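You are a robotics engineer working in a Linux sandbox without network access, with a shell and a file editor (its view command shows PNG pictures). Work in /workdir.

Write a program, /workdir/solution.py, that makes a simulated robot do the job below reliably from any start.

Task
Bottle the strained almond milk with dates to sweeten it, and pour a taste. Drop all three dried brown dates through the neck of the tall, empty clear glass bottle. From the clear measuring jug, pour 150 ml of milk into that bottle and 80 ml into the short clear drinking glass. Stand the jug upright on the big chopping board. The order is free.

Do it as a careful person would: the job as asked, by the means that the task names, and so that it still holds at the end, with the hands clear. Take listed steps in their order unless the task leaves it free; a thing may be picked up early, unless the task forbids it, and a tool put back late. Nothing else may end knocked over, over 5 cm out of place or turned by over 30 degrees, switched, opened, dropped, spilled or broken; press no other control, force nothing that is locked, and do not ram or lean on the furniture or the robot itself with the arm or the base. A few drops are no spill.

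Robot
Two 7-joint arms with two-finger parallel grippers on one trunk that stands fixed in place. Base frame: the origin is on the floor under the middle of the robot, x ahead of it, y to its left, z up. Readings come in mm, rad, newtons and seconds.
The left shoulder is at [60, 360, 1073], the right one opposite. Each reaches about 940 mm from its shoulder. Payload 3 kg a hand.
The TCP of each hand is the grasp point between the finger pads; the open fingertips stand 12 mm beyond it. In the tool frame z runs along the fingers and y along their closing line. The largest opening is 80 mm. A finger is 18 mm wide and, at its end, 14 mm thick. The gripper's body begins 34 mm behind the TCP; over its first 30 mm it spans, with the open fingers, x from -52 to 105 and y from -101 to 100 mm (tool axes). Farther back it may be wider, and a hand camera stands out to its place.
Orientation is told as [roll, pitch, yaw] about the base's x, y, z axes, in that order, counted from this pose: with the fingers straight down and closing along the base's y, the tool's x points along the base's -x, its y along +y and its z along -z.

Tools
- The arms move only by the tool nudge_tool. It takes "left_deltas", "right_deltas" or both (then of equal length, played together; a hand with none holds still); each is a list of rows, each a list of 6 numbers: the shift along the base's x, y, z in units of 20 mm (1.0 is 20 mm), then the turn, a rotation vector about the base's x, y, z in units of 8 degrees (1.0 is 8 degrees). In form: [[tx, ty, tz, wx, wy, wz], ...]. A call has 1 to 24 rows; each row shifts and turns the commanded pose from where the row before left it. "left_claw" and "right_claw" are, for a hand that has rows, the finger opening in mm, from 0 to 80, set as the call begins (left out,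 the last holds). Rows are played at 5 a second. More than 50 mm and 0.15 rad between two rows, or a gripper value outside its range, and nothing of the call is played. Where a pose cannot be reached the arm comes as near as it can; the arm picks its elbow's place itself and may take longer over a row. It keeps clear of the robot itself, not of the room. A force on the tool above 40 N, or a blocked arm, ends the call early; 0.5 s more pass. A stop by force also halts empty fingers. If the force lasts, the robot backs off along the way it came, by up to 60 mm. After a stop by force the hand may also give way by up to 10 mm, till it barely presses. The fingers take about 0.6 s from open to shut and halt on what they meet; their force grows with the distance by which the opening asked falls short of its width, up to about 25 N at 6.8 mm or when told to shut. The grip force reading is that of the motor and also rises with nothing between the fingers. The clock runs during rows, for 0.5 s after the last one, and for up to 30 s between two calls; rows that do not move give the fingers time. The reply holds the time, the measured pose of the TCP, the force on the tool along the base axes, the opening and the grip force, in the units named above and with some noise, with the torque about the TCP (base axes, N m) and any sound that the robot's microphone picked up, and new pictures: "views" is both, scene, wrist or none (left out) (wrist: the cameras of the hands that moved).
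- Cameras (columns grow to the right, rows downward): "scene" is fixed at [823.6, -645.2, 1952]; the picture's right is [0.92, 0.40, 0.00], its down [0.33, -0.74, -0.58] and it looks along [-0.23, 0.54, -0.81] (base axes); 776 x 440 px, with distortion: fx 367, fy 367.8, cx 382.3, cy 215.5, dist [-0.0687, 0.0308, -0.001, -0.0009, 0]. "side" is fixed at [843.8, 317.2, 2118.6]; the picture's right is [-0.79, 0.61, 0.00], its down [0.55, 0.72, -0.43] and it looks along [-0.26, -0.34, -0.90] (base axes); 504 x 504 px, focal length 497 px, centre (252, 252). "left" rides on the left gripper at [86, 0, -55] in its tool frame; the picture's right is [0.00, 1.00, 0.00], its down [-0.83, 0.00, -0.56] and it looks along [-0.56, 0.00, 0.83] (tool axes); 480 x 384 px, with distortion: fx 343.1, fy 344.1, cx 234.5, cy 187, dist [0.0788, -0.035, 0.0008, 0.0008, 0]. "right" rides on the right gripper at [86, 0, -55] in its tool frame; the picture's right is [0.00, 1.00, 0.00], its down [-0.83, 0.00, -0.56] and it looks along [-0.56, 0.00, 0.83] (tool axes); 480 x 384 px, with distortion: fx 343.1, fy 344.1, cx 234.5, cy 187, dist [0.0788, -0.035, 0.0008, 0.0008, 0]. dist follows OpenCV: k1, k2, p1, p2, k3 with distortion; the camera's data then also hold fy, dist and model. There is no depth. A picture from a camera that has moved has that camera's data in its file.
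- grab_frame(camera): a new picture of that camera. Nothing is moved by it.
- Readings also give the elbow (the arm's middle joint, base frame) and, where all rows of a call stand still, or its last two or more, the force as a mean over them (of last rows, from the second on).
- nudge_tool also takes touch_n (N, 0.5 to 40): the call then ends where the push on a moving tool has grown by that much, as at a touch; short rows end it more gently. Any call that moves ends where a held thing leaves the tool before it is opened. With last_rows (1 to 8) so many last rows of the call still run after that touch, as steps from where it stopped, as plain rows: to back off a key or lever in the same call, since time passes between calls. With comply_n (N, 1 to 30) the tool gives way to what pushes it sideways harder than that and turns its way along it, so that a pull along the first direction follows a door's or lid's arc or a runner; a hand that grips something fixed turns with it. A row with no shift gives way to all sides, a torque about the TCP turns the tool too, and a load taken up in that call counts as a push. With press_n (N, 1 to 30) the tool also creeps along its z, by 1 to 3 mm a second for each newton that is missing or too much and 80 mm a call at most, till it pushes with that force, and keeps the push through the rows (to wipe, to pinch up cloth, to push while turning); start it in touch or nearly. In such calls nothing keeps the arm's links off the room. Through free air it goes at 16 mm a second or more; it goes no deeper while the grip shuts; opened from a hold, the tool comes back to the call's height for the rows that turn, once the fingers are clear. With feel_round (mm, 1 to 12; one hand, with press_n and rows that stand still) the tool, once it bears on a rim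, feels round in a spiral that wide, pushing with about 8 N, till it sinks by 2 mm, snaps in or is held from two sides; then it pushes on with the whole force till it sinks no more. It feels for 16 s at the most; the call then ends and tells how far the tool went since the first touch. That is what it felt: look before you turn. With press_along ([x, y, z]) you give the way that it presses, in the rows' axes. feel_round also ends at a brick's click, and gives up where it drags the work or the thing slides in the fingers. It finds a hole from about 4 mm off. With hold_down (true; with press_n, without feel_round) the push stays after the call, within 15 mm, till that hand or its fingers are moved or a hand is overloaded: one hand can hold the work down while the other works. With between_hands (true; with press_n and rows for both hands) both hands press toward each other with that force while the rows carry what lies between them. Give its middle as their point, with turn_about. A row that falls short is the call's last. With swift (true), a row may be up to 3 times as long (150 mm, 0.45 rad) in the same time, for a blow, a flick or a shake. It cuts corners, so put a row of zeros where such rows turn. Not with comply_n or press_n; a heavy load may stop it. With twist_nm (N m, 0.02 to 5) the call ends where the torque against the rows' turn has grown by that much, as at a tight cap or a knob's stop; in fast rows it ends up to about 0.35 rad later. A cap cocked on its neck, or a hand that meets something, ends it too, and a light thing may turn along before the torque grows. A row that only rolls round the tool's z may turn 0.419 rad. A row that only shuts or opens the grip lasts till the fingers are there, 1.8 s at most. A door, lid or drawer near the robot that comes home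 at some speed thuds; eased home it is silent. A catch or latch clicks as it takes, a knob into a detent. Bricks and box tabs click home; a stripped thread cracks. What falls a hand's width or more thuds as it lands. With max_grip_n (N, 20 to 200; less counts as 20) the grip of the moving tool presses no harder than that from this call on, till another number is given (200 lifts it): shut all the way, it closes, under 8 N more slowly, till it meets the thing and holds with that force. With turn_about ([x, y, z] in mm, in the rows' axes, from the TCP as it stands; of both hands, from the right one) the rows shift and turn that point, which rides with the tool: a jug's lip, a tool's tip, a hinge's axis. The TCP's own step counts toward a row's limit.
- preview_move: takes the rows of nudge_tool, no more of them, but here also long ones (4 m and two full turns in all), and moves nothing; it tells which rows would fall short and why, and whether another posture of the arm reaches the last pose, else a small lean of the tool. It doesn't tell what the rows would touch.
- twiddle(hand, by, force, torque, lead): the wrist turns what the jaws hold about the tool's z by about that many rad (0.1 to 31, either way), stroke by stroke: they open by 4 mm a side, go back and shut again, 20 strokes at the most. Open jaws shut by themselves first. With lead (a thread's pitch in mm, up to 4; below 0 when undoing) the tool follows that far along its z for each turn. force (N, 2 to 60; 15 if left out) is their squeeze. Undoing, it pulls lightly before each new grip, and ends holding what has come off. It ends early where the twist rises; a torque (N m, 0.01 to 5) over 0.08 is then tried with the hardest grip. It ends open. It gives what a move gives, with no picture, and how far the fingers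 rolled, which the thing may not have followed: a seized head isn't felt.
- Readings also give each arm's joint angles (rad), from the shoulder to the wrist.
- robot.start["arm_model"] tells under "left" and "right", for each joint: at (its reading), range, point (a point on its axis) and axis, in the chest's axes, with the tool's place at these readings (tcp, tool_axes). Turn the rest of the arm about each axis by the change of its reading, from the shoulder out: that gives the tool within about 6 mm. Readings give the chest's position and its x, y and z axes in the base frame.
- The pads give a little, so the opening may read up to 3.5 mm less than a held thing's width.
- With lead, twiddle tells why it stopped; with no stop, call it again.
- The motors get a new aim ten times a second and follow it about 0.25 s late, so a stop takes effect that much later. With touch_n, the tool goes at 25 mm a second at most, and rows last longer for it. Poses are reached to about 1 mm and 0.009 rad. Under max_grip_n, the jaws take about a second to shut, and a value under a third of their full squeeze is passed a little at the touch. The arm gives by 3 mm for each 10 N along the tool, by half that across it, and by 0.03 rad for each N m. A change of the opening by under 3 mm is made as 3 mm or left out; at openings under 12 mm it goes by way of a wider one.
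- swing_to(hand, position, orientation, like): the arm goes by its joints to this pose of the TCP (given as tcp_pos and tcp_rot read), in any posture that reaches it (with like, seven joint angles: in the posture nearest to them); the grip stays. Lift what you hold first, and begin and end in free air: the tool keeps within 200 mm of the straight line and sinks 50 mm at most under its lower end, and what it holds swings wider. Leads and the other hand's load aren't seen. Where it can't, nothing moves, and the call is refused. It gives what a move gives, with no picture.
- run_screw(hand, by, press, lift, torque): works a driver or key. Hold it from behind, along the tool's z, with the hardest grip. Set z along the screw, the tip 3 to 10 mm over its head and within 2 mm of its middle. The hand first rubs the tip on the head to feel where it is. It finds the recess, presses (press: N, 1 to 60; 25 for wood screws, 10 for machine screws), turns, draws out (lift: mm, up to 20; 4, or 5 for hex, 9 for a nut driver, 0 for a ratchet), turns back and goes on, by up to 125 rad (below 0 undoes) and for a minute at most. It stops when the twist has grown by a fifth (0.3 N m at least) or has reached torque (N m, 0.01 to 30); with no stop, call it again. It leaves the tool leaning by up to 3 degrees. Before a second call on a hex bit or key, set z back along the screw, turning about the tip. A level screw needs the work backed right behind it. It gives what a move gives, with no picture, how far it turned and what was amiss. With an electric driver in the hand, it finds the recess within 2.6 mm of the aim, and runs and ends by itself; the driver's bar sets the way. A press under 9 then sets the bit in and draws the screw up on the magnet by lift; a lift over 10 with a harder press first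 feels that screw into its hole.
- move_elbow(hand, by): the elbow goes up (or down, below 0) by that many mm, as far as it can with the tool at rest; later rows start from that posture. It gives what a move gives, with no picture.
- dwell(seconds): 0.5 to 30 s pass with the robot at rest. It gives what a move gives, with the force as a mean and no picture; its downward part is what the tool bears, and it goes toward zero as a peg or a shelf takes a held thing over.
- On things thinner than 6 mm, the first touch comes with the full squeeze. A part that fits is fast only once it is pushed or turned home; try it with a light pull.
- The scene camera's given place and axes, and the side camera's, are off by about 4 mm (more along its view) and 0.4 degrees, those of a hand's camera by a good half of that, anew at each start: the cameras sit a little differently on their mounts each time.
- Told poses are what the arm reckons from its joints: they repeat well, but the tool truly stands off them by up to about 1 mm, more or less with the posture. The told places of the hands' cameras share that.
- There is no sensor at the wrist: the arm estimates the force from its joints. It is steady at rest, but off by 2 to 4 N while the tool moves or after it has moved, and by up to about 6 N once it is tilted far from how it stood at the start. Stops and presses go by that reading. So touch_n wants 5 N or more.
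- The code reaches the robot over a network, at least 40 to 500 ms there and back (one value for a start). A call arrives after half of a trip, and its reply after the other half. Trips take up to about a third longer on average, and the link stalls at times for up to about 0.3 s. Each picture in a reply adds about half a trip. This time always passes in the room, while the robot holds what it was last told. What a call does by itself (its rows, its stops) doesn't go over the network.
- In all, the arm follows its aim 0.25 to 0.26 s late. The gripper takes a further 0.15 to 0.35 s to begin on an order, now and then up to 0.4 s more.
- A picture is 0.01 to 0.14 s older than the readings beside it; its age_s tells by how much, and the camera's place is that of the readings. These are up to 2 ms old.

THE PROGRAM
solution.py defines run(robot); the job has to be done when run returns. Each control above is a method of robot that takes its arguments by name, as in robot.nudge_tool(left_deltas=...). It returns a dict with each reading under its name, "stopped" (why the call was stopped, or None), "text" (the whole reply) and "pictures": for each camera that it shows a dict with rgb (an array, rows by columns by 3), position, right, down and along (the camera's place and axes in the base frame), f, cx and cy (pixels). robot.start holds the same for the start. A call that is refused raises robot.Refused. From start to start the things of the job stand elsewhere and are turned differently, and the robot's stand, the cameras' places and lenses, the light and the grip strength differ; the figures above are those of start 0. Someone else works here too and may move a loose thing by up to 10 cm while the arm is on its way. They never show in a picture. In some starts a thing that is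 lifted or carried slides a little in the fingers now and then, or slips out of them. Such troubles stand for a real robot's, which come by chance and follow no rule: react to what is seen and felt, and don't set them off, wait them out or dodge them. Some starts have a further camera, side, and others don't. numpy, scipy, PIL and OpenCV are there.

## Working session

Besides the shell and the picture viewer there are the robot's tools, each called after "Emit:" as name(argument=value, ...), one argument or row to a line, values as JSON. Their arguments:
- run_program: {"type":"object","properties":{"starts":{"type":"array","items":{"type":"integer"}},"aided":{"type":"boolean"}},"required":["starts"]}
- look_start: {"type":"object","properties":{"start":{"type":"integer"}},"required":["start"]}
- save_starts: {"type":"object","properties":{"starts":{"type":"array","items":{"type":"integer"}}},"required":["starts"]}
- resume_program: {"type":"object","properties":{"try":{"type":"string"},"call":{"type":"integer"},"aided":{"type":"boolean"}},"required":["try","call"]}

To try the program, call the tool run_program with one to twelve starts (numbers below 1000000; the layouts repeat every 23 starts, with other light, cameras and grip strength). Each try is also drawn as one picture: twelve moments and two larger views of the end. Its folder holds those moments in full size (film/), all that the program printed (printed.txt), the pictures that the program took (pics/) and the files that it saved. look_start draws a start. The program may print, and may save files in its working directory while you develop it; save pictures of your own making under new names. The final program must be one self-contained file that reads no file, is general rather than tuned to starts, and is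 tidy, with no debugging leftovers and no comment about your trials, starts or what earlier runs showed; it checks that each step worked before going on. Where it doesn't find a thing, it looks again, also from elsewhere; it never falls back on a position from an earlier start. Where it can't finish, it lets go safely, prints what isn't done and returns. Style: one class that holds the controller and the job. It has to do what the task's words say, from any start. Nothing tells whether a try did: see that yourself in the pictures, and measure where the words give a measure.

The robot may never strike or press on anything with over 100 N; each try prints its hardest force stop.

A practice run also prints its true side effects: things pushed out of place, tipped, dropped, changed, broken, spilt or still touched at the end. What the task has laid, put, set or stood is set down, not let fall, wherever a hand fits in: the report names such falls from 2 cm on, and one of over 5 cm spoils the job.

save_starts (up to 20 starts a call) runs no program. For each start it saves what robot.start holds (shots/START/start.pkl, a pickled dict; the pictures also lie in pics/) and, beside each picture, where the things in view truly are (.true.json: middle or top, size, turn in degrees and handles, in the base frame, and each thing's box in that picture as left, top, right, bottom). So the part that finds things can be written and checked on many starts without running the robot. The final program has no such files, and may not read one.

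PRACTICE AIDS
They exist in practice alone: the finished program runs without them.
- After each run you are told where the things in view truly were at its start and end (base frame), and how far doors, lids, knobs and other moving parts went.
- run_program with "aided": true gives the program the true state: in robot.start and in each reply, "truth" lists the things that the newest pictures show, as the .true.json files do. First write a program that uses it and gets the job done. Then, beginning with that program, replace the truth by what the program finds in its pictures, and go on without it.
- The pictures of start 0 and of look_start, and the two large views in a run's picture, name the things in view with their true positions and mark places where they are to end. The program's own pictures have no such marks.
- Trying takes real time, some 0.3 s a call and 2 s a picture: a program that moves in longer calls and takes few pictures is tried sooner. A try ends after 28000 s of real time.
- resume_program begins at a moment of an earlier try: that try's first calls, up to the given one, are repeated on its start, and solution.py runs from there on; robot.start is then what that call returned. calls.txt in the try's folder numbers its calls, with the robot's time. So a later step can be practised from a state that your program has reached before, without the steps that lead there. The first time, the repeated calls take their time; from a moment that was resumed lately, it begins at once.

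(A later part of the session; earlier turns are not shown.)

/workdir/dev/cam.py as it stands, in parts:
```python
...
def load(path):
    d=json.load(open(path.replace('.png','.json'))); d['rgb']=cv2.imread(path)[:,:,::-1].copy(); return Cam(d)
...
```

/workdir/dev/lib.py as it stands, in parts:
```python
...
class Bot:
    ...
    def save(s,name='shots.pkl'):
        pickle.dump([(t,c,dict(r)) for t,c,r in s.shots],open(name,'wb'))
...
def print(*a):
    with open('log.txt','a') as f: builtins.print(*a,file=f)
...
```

View /workdir/runs/034_start129/film.png

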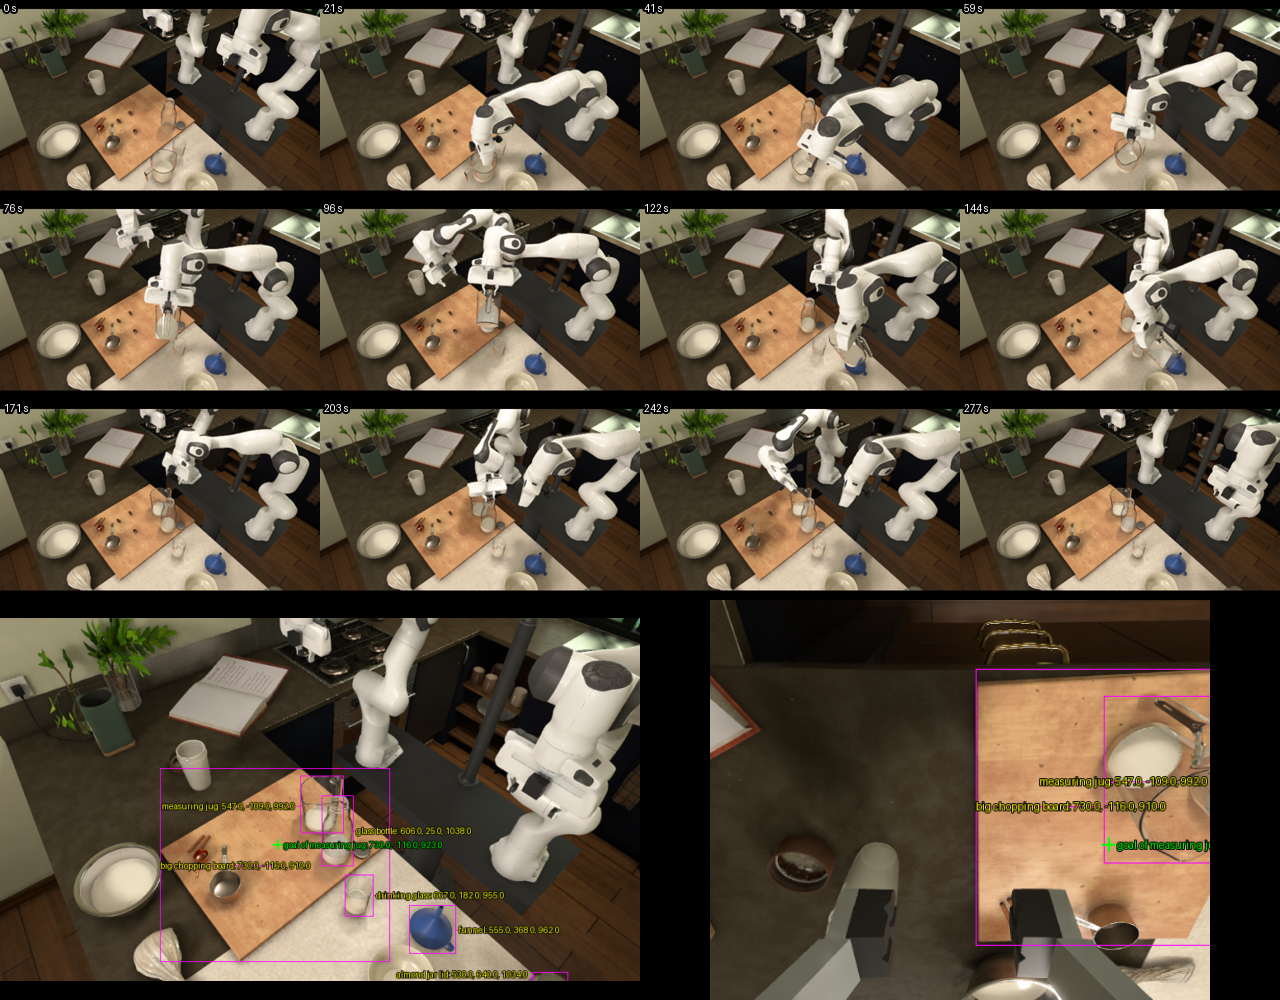

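```bash
cd /workdir; ls runs/034_start129 runs/034_start129/film; ls runs/034_start129/pics | head -150 | tr '\n' ' '; cat runs/034_start129/pics/$(ls runs/034_start129/pics | grep json | sed -n 20p)
```

```text
runs/034_start129:
calls.txt
film
film.png
pics
printed.txt
solution.py

runs/034_start129/film:
00_0s.png
01_21s.png
02_41s.png
03_59s.png
04_76s.png
05_96s.png
06_122s.png
07_144s.png
08_171s.png
09_203s.png
10_242s.png
11_277s.png
000_left.json 000_left.png 000_right.json 000_right.png 000_scene.json 000_scene.png 000_side.json 000_side.png 002_left.json 002_left.png 004_left.json 004_left.png 007_right.json 007_right.png 009_right.json 009_right.png 013_left.json 013_left.png 027_left.json 027_left.png 032_left.json 032_left.png 041_right.json 041_right.png 051_right.json 051_right.png 052_left.json 052_left.png 053_right.json 053_right.png 055_right.json 055_right.png 058_right.json 058_right.png 060_right.json 060_right.png 062_right.json 062_right.png 064_right.json 064_right.png 067_right.json 067_right.png 069_right.json 069_right.png 071_right.json 071_right.png 073_right.json 073_right.png 076_right.json 076_right.png 078_right.json 078_right.png 080_right.json 080_right.png 082_right.json 082_right.png 085_right.json 085_right.png 087_right.json 087_right.png 089_right.json 089_right.png 095_right.json 095_right.png 102_right.json 102_right.png 104_right.json 104_right.png 107_right.json 107_right.png 109_right.json 109_right.png 110_left.json 110_left.png 111_right.json 111_right.png 113_right.json 113_right.png 115_right.json 115_right.png 118_right.json 118_right.png 120_right.json 120_right.png 122_right.json 122_right.png 124_right.json 124_right.png 126_right.json 126_right.png 131_right.json 131_right.png 143_left.json 143_left.png 146_right.json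 146_right.png 148_right.json 148_right.png 155_left.json 155_left.png 160_left.json 160_left.png 163_left.json 163_left.png 167_right.json 167_right.png 170_right.json 170_right.png 175_left.json 175_left.png 182_left.json 182_left.png 185_left.json 185_left.png 190_right.json 190_right.png 192_right.json 192_right.png 198_left.json 198_left.png 202_left.json 202_left.png 206_left.json 206_left.png {"position": [725.0, -312.2, 1172.0], "right": [-0.939, -0.344, 0.0009], "down": [-0.0941, 0.2594, 0.9612], "along": [-0.3308, 0.9025, -0.276], "f": 343.1, "cx": 234.5, "cy": 187.0, "fy": 344.1, "dist": [0.0788, -0.035, 0.0008, 0.0008, 0], "model": "radial", "age_s": 0.027}
```

```bash
cd /workdir/dev; cat > levels.py <<'E'
import sys, json, glob, numpy as np, cv2
from PIL import Image, ImageDraw
# true places by layout (start % 23): bottle xy, glass xy
import pickle
def truth(start):
    for f in sorted(glob.glob(f'/workdir/shots/{start%23}/pics/*scene.true.json')+glob.glob(f'/workdir/shots/{start%23}/**/*.true.json',recursive=True)):
        d=json.load(open(f)); d=d if isinstance(d,list) else d.get('things',d)
        b=[t for t in d if t['name']=='glass bottle']; g=[t for t in d if t['name']=='drinking glass']
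        if b and g: return np.array(b[0]['centre'],float),np.array(g[0]['centre'],float)
def proj(c,P):
    R=np.array([c['right'],c['down'],c['along']]); K=np.array([[c['f'],0,c['cx']],[0,c['fy'],c['cy']],[0,0,1]])
    Q=(np.atleast_2d(P)-c['position'])@R.T
    return cv2.projectPoints(Q.reshape(-1,1,3),np.zeros(3),np.zeros(3),K,np.array(c['dist'],float))[0].reshape(-1,2)
def series(run):
    out=[]
    for f in sorted(glob.glob(run+'/pics/*.json')):
        if 'left' in f or 'right' in f: out.append((f[:-5],json.load(open(f))))
    groups={}
    for f,c in out: groups.setdefault((f.split('_')[-1],)+tuple(np.round(np.array(c['position'])/6)),[]).append((f,c))
    gs=[]
    for k,v in groups.items():
        for g in gs:
            if g[0][0].split('_')[-1]==k[0] and np.linalg.norm(np.array(g[0][1]['position'])-v[0][1]['position'])<3: g+=v; break
        else: gs.append(v)
    return [sorted(g,key=lambda e:e[0]) for g in gs if len(g)>=7]
tiles=[]
for run in sys.argv[2:]:
    start=int(run.split('start')[-1]); b,g=truth(start)
    for s in series(run):
        f,c=s[-1]
        name=min((('bottle',b),('glass',g)),key=lambda e:np.linalg.norm(proj(c,e[1])[0]-(234,187)) if (e[1]-c['position'])@c['along']>0 else 1e9)
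        foot=np.r_[name[1][:2],920 if name[0]=='bottle' else 900]
        r,floor,per,goal={'bottle':(40,7.5,5.13,150),'glass':(28.5,10.5,2.53,80)}[name[0]]
        to=np.array(c['position'])-foot; to[2]=0; to/=np.linalg.norm(to)
        im=Image.open(f+'.png').convert('RGB'); m=proj(c,foot+(0,0,30))[0]; W=58
        x0,y0=int(m[0]-W),int(m[1]-W*.8); S=2.75
        t=im.crop((x0,y0,x0+2*W,y0+int(1.6*W))).resize((int(2*W*S),int(int(1.6*W)*S)),Image.BICUBIC); d=ImageDraw.Draw(t)
        for ml,col in ((0,'cyan'),(goal,'lime')):
            for a0 in (-60,-12,45):
                a=np.radians(np.arange(a0,a0+16,5)+np.degrees(np.arctan2(to[1],to[0])))
                p=(proj(c,foot+np.c_[r*np.cos(a),r*np.sin(a),np.full(len(a),floor+ml/per)])-(x0,y0)+.5)*S
                d.line([tuple(q) for q in p],fill=col)
        if c['down'][2]>0: t=t.rotate(180)
        ImageDraw.Draw(t).text((3,3),f'{start} {name[0]}',fill='yellow'); tiles.append((name[0],t))
for nm in ('bottle','glass'):
    ts=[t for n,t in tiles if n==nm]; w,h=ts[0].size; M=Image.new('RGB',(w*4,h*((len(ts)+3)//4)))
    for i,t in enumerate(ts): M.paste(t,(i%4*w,i//4*h))
    M.save(f'{sys.argv[1]}_{nm}.png')
E
python3 levels.py /tmp/lv ../runs/034_start*
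```

```text
(no output)
```

View /tmp/lv_bottle.png

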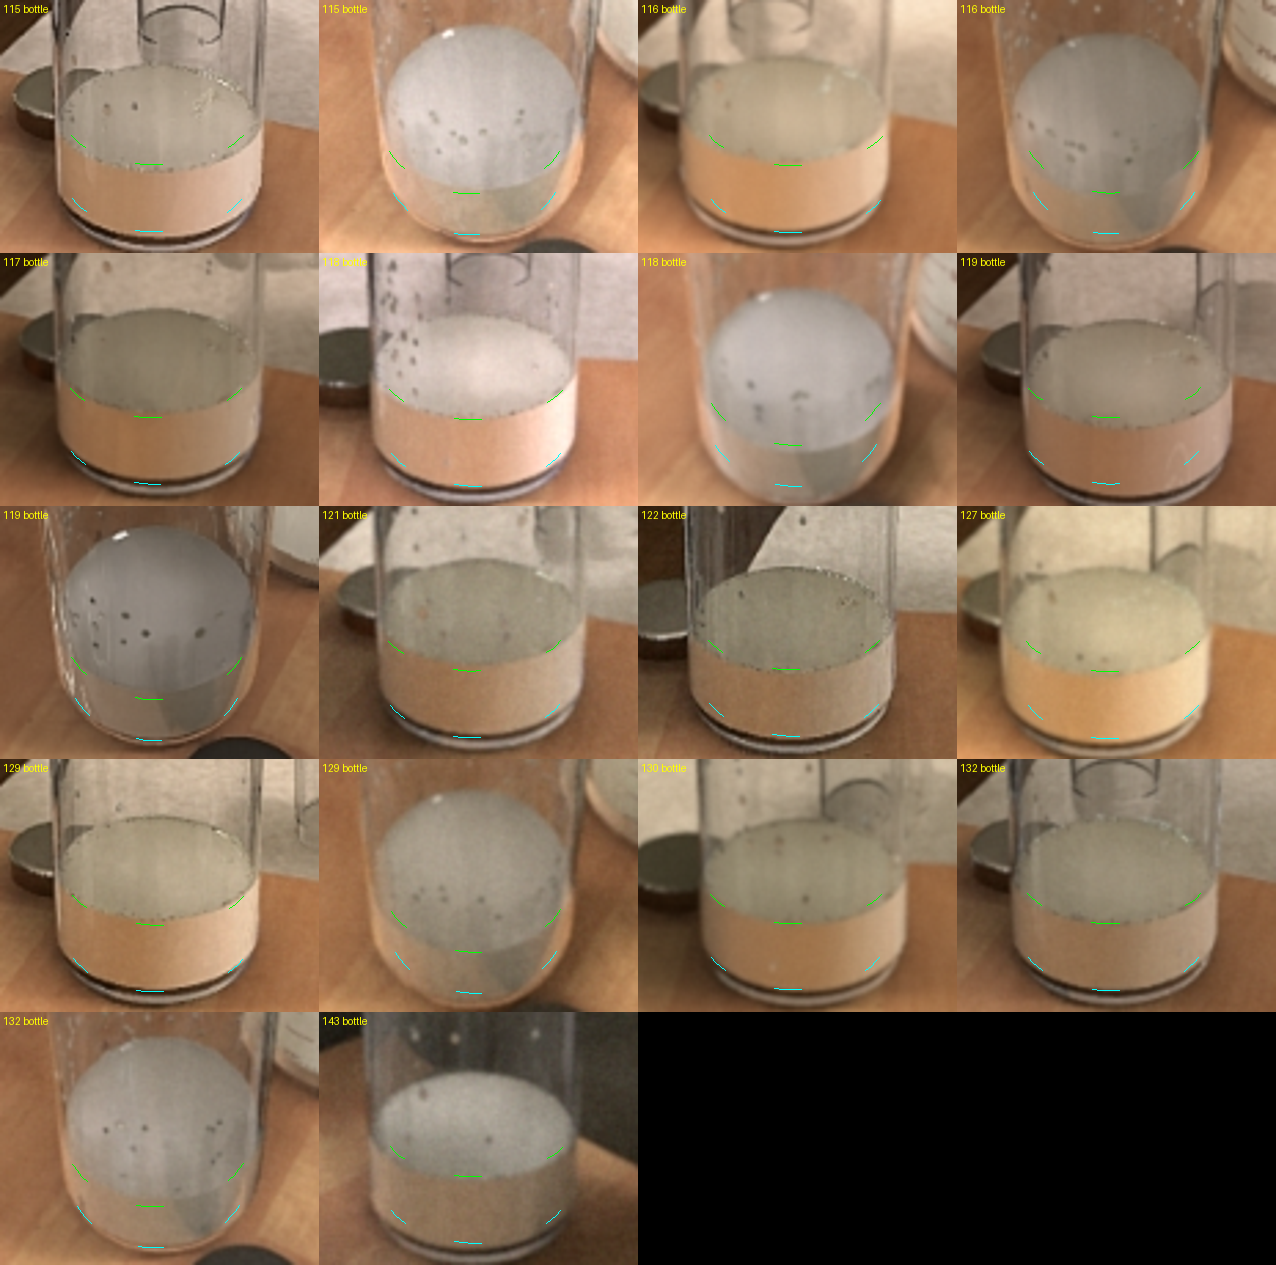

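View /tmp/lv_glass.png

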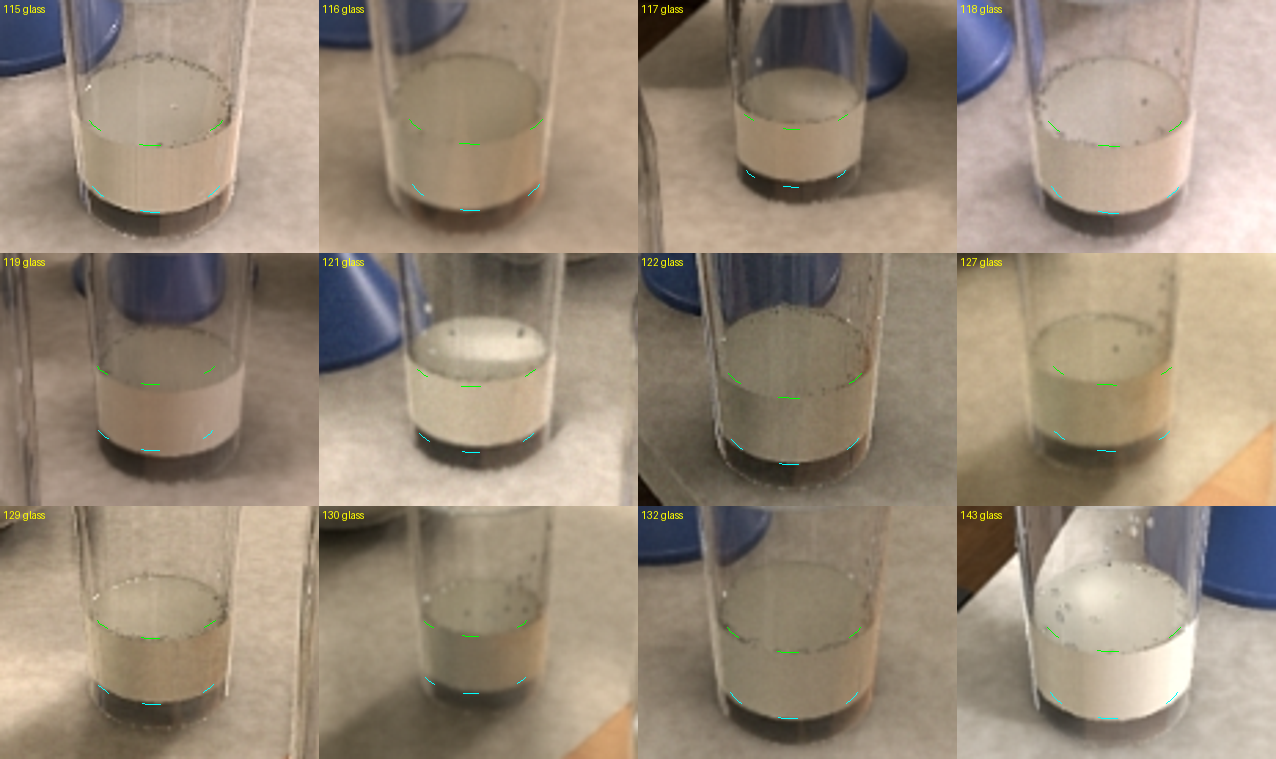

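```bash
cd /workdir; cp solution.py dev/final_034.py; python3 - <<'E'
import json,glob,numpy as np
f=glob.glob('shots/0/**/*scene*.true.json',recursive=True)[0]
d=json.load(open(f)); d=d if isinstance(d,list) else d.get('things',d)
print([t for t in d if t['name'] in('big chopping board','measuring jug')])
rows={115:(529,-102,-164,708,-117,90),116:(525,-89,166,708,-117,90),117:(537,-207,-180,706,-204,89),118:(523,-82,167,708,-117,90),119:(541,-153,-149,708,-167,90),121:(577,-111,-174,758,-117,90),122:(823,29,150,730,-153,105),127:(536,-117,-158,708,-117,90),129:(547,-109,-170,730,-116,93),130:(574,-49,176,758,-67,90),132:(532,-148,-179,708,-167,90),143:(711,-80,135,550,-103,-85)}
size=[t for t in d if t['name']=='big chopping board'][0]['size']
for s,(x,y,h,bx,by,bh) in rows.items():
    p=np.array([x,y])-17*np.array([np.cos(np.radians(h)),np.sin(np.radians(h))])-(bx,by)
    c,n=np.cos(np.radians(bh)),np.sin(np.radians(bh)); l=np.array([c*p[0]+n*p[1],-n*p[0]+c*p[1]])
    print(s,np.round(l),'base edge to board edge',np.round((np.array(size[:2])/2-np.abs(l)).min()-50))
E
cat dev/src/b_geom.py dev/src/c_vision.py
```

```text
[{'name': 'measuring jug', 'centre': [793.0, 223.0, 972.0], 'size': [173.0, 120.0, 145.0], 'yaw': -160.0, 'tilt': 0, 'foot_top_z': [900.0, 1045.0], 'handles': [[718.0, 196.0, 980.0]], 'box': [448, 164, 504, 216]}, {'name': 'big chopping board', 'centre': [708.0, -117.0, 910.0], 'size': [440.0, 560.0, 20.0], 'yaw': 90.0, 'tilt': 0, 'foot_top_z': [900.0, 920.0], 'box': [302, 194, 516, 378]}]
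115 [ 20. 163.] base edge to board edge 67.0
116 [ 24. 167.] base edge to board edge 63.0
117 [ -6. 152.] base edge to board edge 78.0
118 [ 31. 168.] base edge to board edge 62.0
119 [ 23. 152.] base edge to board edge 78.0
121 [  8. 164.] base edge to board edge 66.0
122 [ 140. -149.] base edge to board edge 30.0
127 [  6. 156.] base edge to board edge 74.0
129 [ 19. 166.] base edge to board edge 64.0
130 [ 17. 167.] base edge to board edge 63.0
132 [ 19. 159.] base edge to board edge 71.0
143 [  4. 173.] base edge to board edge 57.0


# ---------------------------------------------------------------------------------- geometry

def pose(xyz=(0, 0, 0), yaw=0.0, pitch=0.0, roll=0.0):
    """A shift, then turns about z, the new y and the new x."""
    xyz = np.asarray(xyz, float)
    shape = np.broadcast_shapes(xyz.shape[:-1], np.shape(yaw), np.shape(pitch), np.shape(roll))
    angles = np.stack([np.broadcast_to(a, shape) for a in (yaw, pitch, roll)], -1).reshape(-1, 3)
    result = np.zeros(shape + (4, 4))
    result[..., :3, :3] = Rotation.from_euler("ZYX", angles, degrees=True).as_matrix().reshape(shape + (3, 3))
    result[..., :3, 3] = xyz
    result[..., 3, 3] = 1
    return result


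DOWN = np.diag([-1.0, 1, -1, 1])
CAMERA = pose((86, 0, -55), pitch=-34.26)


def tool(xyz, heading, dip, roll=0.0):
    """Fingers pointing along a heading, dip degrees under the level, with the camera below or behind."""
    return pose(xyz, heading, 0, roll) @ pose(pitch=np.asarray(dip) - 90.0) @ DOWN


def viewpoint(target, heading, dip, distance):
    """The tool pose at which the hand's camera faces a target."""
    back = np.multiply.outer(distance, [0, 0, -1.0])
    return tool(target, heading, dip) @ pose(back) @ np.linalg.inv(CAMERA)


def place(frame, points):
    """Points (n, 3) of a frame, or of a stack of frames, in the outer frame."""
    return points @ np.swapaxes(frame[..., :3, :3], -1, -2) + frame[..., None, :3, 3]


def shifted(frame, shift):
    """The same orientation, moved along the base axes."""
    return pose(shift) @ frame


def along(heading, length=1.0, z=0.0):
    """A vector with the given level length and height."""
    angle = np.radians(heading)
    return np.stack(np.broadcast_arrays(length * np.cos(angle), length * np.sin(angle), z), -1).astype(float)


def at_height(rows, z):
    """Points with the x and y that begin each row."""
    return np.c_[rows[:, :2], np.full(len(rows), z)]


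def bearing(vector):
    return np.degrees(np.arctan2(vector[..., 1], vector[..., 0]))


def wrap(angle):
    return (angle + 180.0) % 360.0 - 180.0


def grid(*axes):
    """Every combination of the values, as one flat array for each argument."""
    return [a.ravel() for a in np.meshgrid(*[np.asarray(a, float) for a in axes], indexing="ij")]


def difference(start, end):
    """The shift and the rotation vector (rad) that lead from one pose to another."""
    turn = end[..., :3, :3] @ np.swapaxes(start[..., :3, :3], -1, -2)
    vector = Rotation.from_matrix(turn.reshape(-1, 3, 3)).as_rotvec().reshape(turn.shape[:-1])
    return end[..., :3, 3] - start[..., :3, 3], vector


def angles_of(frame):
    """Roll, pitch and yaw (rad) of a pose."""
    yaw = np.arctan2(frame[1, 0], frame[0, 0])
    rest = pose(yaw=-np.degrees(yaw)) @ frame
    return np.array([np.arctan2(-rest[1, 2], rest[1, 1]), np.arctan2(-rest[2, 0], rest[0, 0]), yaw])


def between(keys, count):
    """Straight steps through key values (..., key, value), count of them from each key to the next."""
    share = (np.arange(1, count + 1) / count)[:, None]
    steps = keys[..., :-1, None, :] + share * np.diff(keys, axis=-2)[..., None, :]
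    return np.concatenate([keys[..., :1, :], steps.reshape(keys.shape[:-2] + (-1, keys.shape[-1]))], -2)


def jug_poses(keys):
    """Jug poses from rows of: the spout's x, y and z, the heading and the tilt."""
    return pose(keys[..., :3], keys[..., 3], keys[..., 4]) @ pose(-SPOUT)


JUG_SKIN = np.vstack([along(np.arange(0, 360, 30), 48 + z / 12, z) for z in (0, 48, 96, 144)]
                     + [SPOUT, (-101, 0, 30), (-101, 0, 85)])


def arm_of(start, hand):
    """The joints of one arm as screw axes in the base frame."""
    model, chest = start["arm_model"][hand], np.array(start["chest position"])
    axes = np.array(model["axis"]) / np.linalg.norm(model["axis"], axis=1, keepdims=True)
    tcp = pose(chest + model["tcp"])
    tcp[:3, :3] = Rotation.from_matrix(np.transpose(model["tool_axes"])).as_matrix()
    low, high = np.transpose(model["range"])
    return SimpleNamespace(at=np.array(model["at"]), low=low, high=high, points=chest + model["point"], axes=axes,
                           cross=np.cross(np.eye(3), axes[:, None]), tcp=tcp, shoulder=chest + model["point"][1])


def forward(arm, joints):
    """The tool's pose, and a point on and the direction of each joint's axis."""
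    shape = joints.shape[:-1]
    turn, shift = np.broadcast_to(np.eye(3), shape + (3, 3)), np.zeros(shape + (3,))
    points, axes = [], []
    for i, cross in enumerate(arm.cross):
        points.append(turn @ arm.points[i] + shift)
        axes.append(turn @ arm.axes[i])
        angle = (joints[..., i] - arm.at[i])[..., None, None]
        turn = turn @ (np.eye(3) + np.sin(angle) * cross + (1 - np.cos(angle)) * (cross @ cross))
        shift = points[-1] - turn @ arm.points[i]
    frame = pose(shift)
    frame[..., :3, :3] = turn
    return frame @ arm.tcp, np.stack(points, -2), np.stack(axes, -2)


def inverse(arm, target, joints, rounds):
    """Damped least squares from the given joints; also tells which targets were reached."""
    for _ in range(rounds):
        frame, points, axes = forward(arm, joints)
        shift, turn = difference(frame, target)
        error = np.concatenate([shift / 300, turn], -1)
        jacobian = np.concatenate([np.cross(axes, frame[:, None, :3, 3] - points) / 300, axes], -1)
        normal = np.swapaxes(jacobian, 1, 2) @ jacobian + 0.002 * np.eye(6)
        step = (jacobian @ np.linalg.solve(normal, error[..., None]))[..., 0]
        step /= np.maximum(1, np.abs(step).max(1, keepdims=True) / 0.6)
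        joints = np.clip(joints + step, arm.low + 0.06, arm.high - 0.06)
    return joints, np.linalg.norm(error, axis=1) < 0.008


def arm_balls(arm, joints, carried):
    """Centres and radii of balls that enclose the arm (the first seven) and the hand's balls."""
    frame, points, _ = forward(arm, joints)
    shoulder, upper, elbow, wrist = (points[..., i, :] for i in (1, 2, 3, 4))
    links = [0.4 * shoulder + 0.6 * upper, upper] + [elbow + s * (wrist - elbow) for s in (0, 0.25, 0.5, 0.75, 1)]
    centres = np.concatenate([np.stack(links, -2), place(frame, carried[:, :3])], -2)
    return centres, np.r_[65, 70, 75, 65, 65, 80, 80, carried[:, 3]]


# ---------------------------------------------------------------------------------- pictures

def view_of(picture, mount=(0, 0, 0)):
    """A picture with its camera, which sits off its told place by mount (in its own axes).

    Its edges tell, for each pixel, the doubled direction of the gradient and how clear that is.
    """
    axes = np.array([picture["right"], picture["down"], picture["along"]], float)
    image = np.asarray(picture["rgb"], np.float32)[..., :3]
    smooth = cv2.GaussianBlur(np.sqrt(image + 25), (0, 0), 0.7)
    across, down = (cv2.Sobel(smooth, -1, *order) for order in ((1, 0), (0, 1)))
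    tensor = np.dstack([(across ** 2 - down ** 2).sum(2), 2 * (across * down).sum(2), (across ** 2 + down ** 2).sum(2)])
    tensor = cv2.GaussianBlur(tensor, (0, 0), 0.9)
    edges = tensor[..., :2] / (tensor[..., 2:] + 4 * np.percentile(tensor[..., 2], 35) + 0.15)
    return SimpleNamespace(image=image, edges={0: edges}, axes=axes, eye=picture["position"] + np.dot(mount, axes),
                           focal=(picture["f"], picture.get("fy", picture["f"])),
                           centre=(picture["cx"], picture["cy"]), dist=picture.get("dist", [0] * 5))


def project(view, points):
    """The pixels (column, row) of points; what is behind the camera lands outside the picture."""
    x, y, z = np.moveaxis(((points - view.eye) @ view.axes.T).astype(np.float32), -1, 0)
    z = np.maximum(z, 1e-3)
    x, y = np.clip(x / z, -9, 9), np.clip(y / z, -9, 9)
    k1, k2, p1, p2, k3 = map(float, view.dist)
    square = np.minimum(x * x + y * y, 1.6)
    gain = 1 + square * (k1 + square * (k2 + square * k3)) + 2 * (p1 * y + p2 * x)
    return ((x * gain + p2 * square) * float(view.focal[0]) + float(view.centre[0]),
            (y * gain + p1 * square) * float(view.focal[1]) + float(view.centre[1]))


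def sample(view, points, image=None):
    """What a picture shows at a table (rows, columns, 3) of points; zero outside it."""
    return cv2.remap(view.image if image is None else image, *project(view, points), cv2.INTER_LINEAR)


def edge_match(view, points, tangents, blur=0):
    """For a table of points, how well the picture's edges run along the tangents, from -1 to 1."""
    if blur not in view.edges:
        view.edges[blur] = cv2.GaussianBlur(view.edges[0], (0, 0), blur)
    (column, row), (column2, row2) = project(view, points), project(view, points + tangents)
    dx, dy = column2 - column, row2 - row
    edges = cv2.remap(view.edges[blur], column, row, cv2.INTER_LINEAR)
    return (edges[..., 0] * (dy * dy - dx * dx) - 2 * edges[..., 1] * dx * dy) / (dx * dx + dy * dy + 1e-6)


def climb(score, start, steps, rounds=5):
    """The values near start with the highest score, by ever finer grids; and that score."""
    best, steps = np.array(start, float), np.array(steps, float)
    offsets = np.transpose(grid(*[[0, -1, 1, -2, 2]] * len(best)))
    for _ in range(rounds):
        trials = best + offsets * steps
        scores = score(trials)
        best, steps = trials[scores.argmax()], steps / 2
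    return best, scores.max()


def mount_of(view, hand_pose, width):
    """Where a hand's camera truly sits, from the lines at which the dark pads meet the light fingers."""
    share = np.linspace(0.1, 0.9, 12)[:, None]
    line = np.vstack([PAD[1] + share * (end - PAD[1]) for end in (PAD[0], PAD[2])]) + (0, width / 2, 0)
    light = cv2.GaussianBlur(np.log(view.image.mean(2) + 15), (0, 0), 1.0)

    def contrast(mounts, reach):
        total = 0
        for side in (1, -1):
            for step in (1, -1):
                points = place(hand_pose, (line + (0, step * reach, 0)) * (1, side, 1))
                total = total + step * sample(view, points - (mounts @ view.axes)[:, None], light)
        return np.minimum(total, 1.6).mean(1) if reach > 0.5 else total.mean(1)

    trials = np.transpose(grid(*[np.arange(-7, 7.1, 1.0)] * 2, np.arange(-10, 10.1, 2.0)))
    return climb(lambda mounts: contrast(mounts, 0.35), trials[contrast(trials, 0.9).argmax()], (0.5, 0.5, 1))
```

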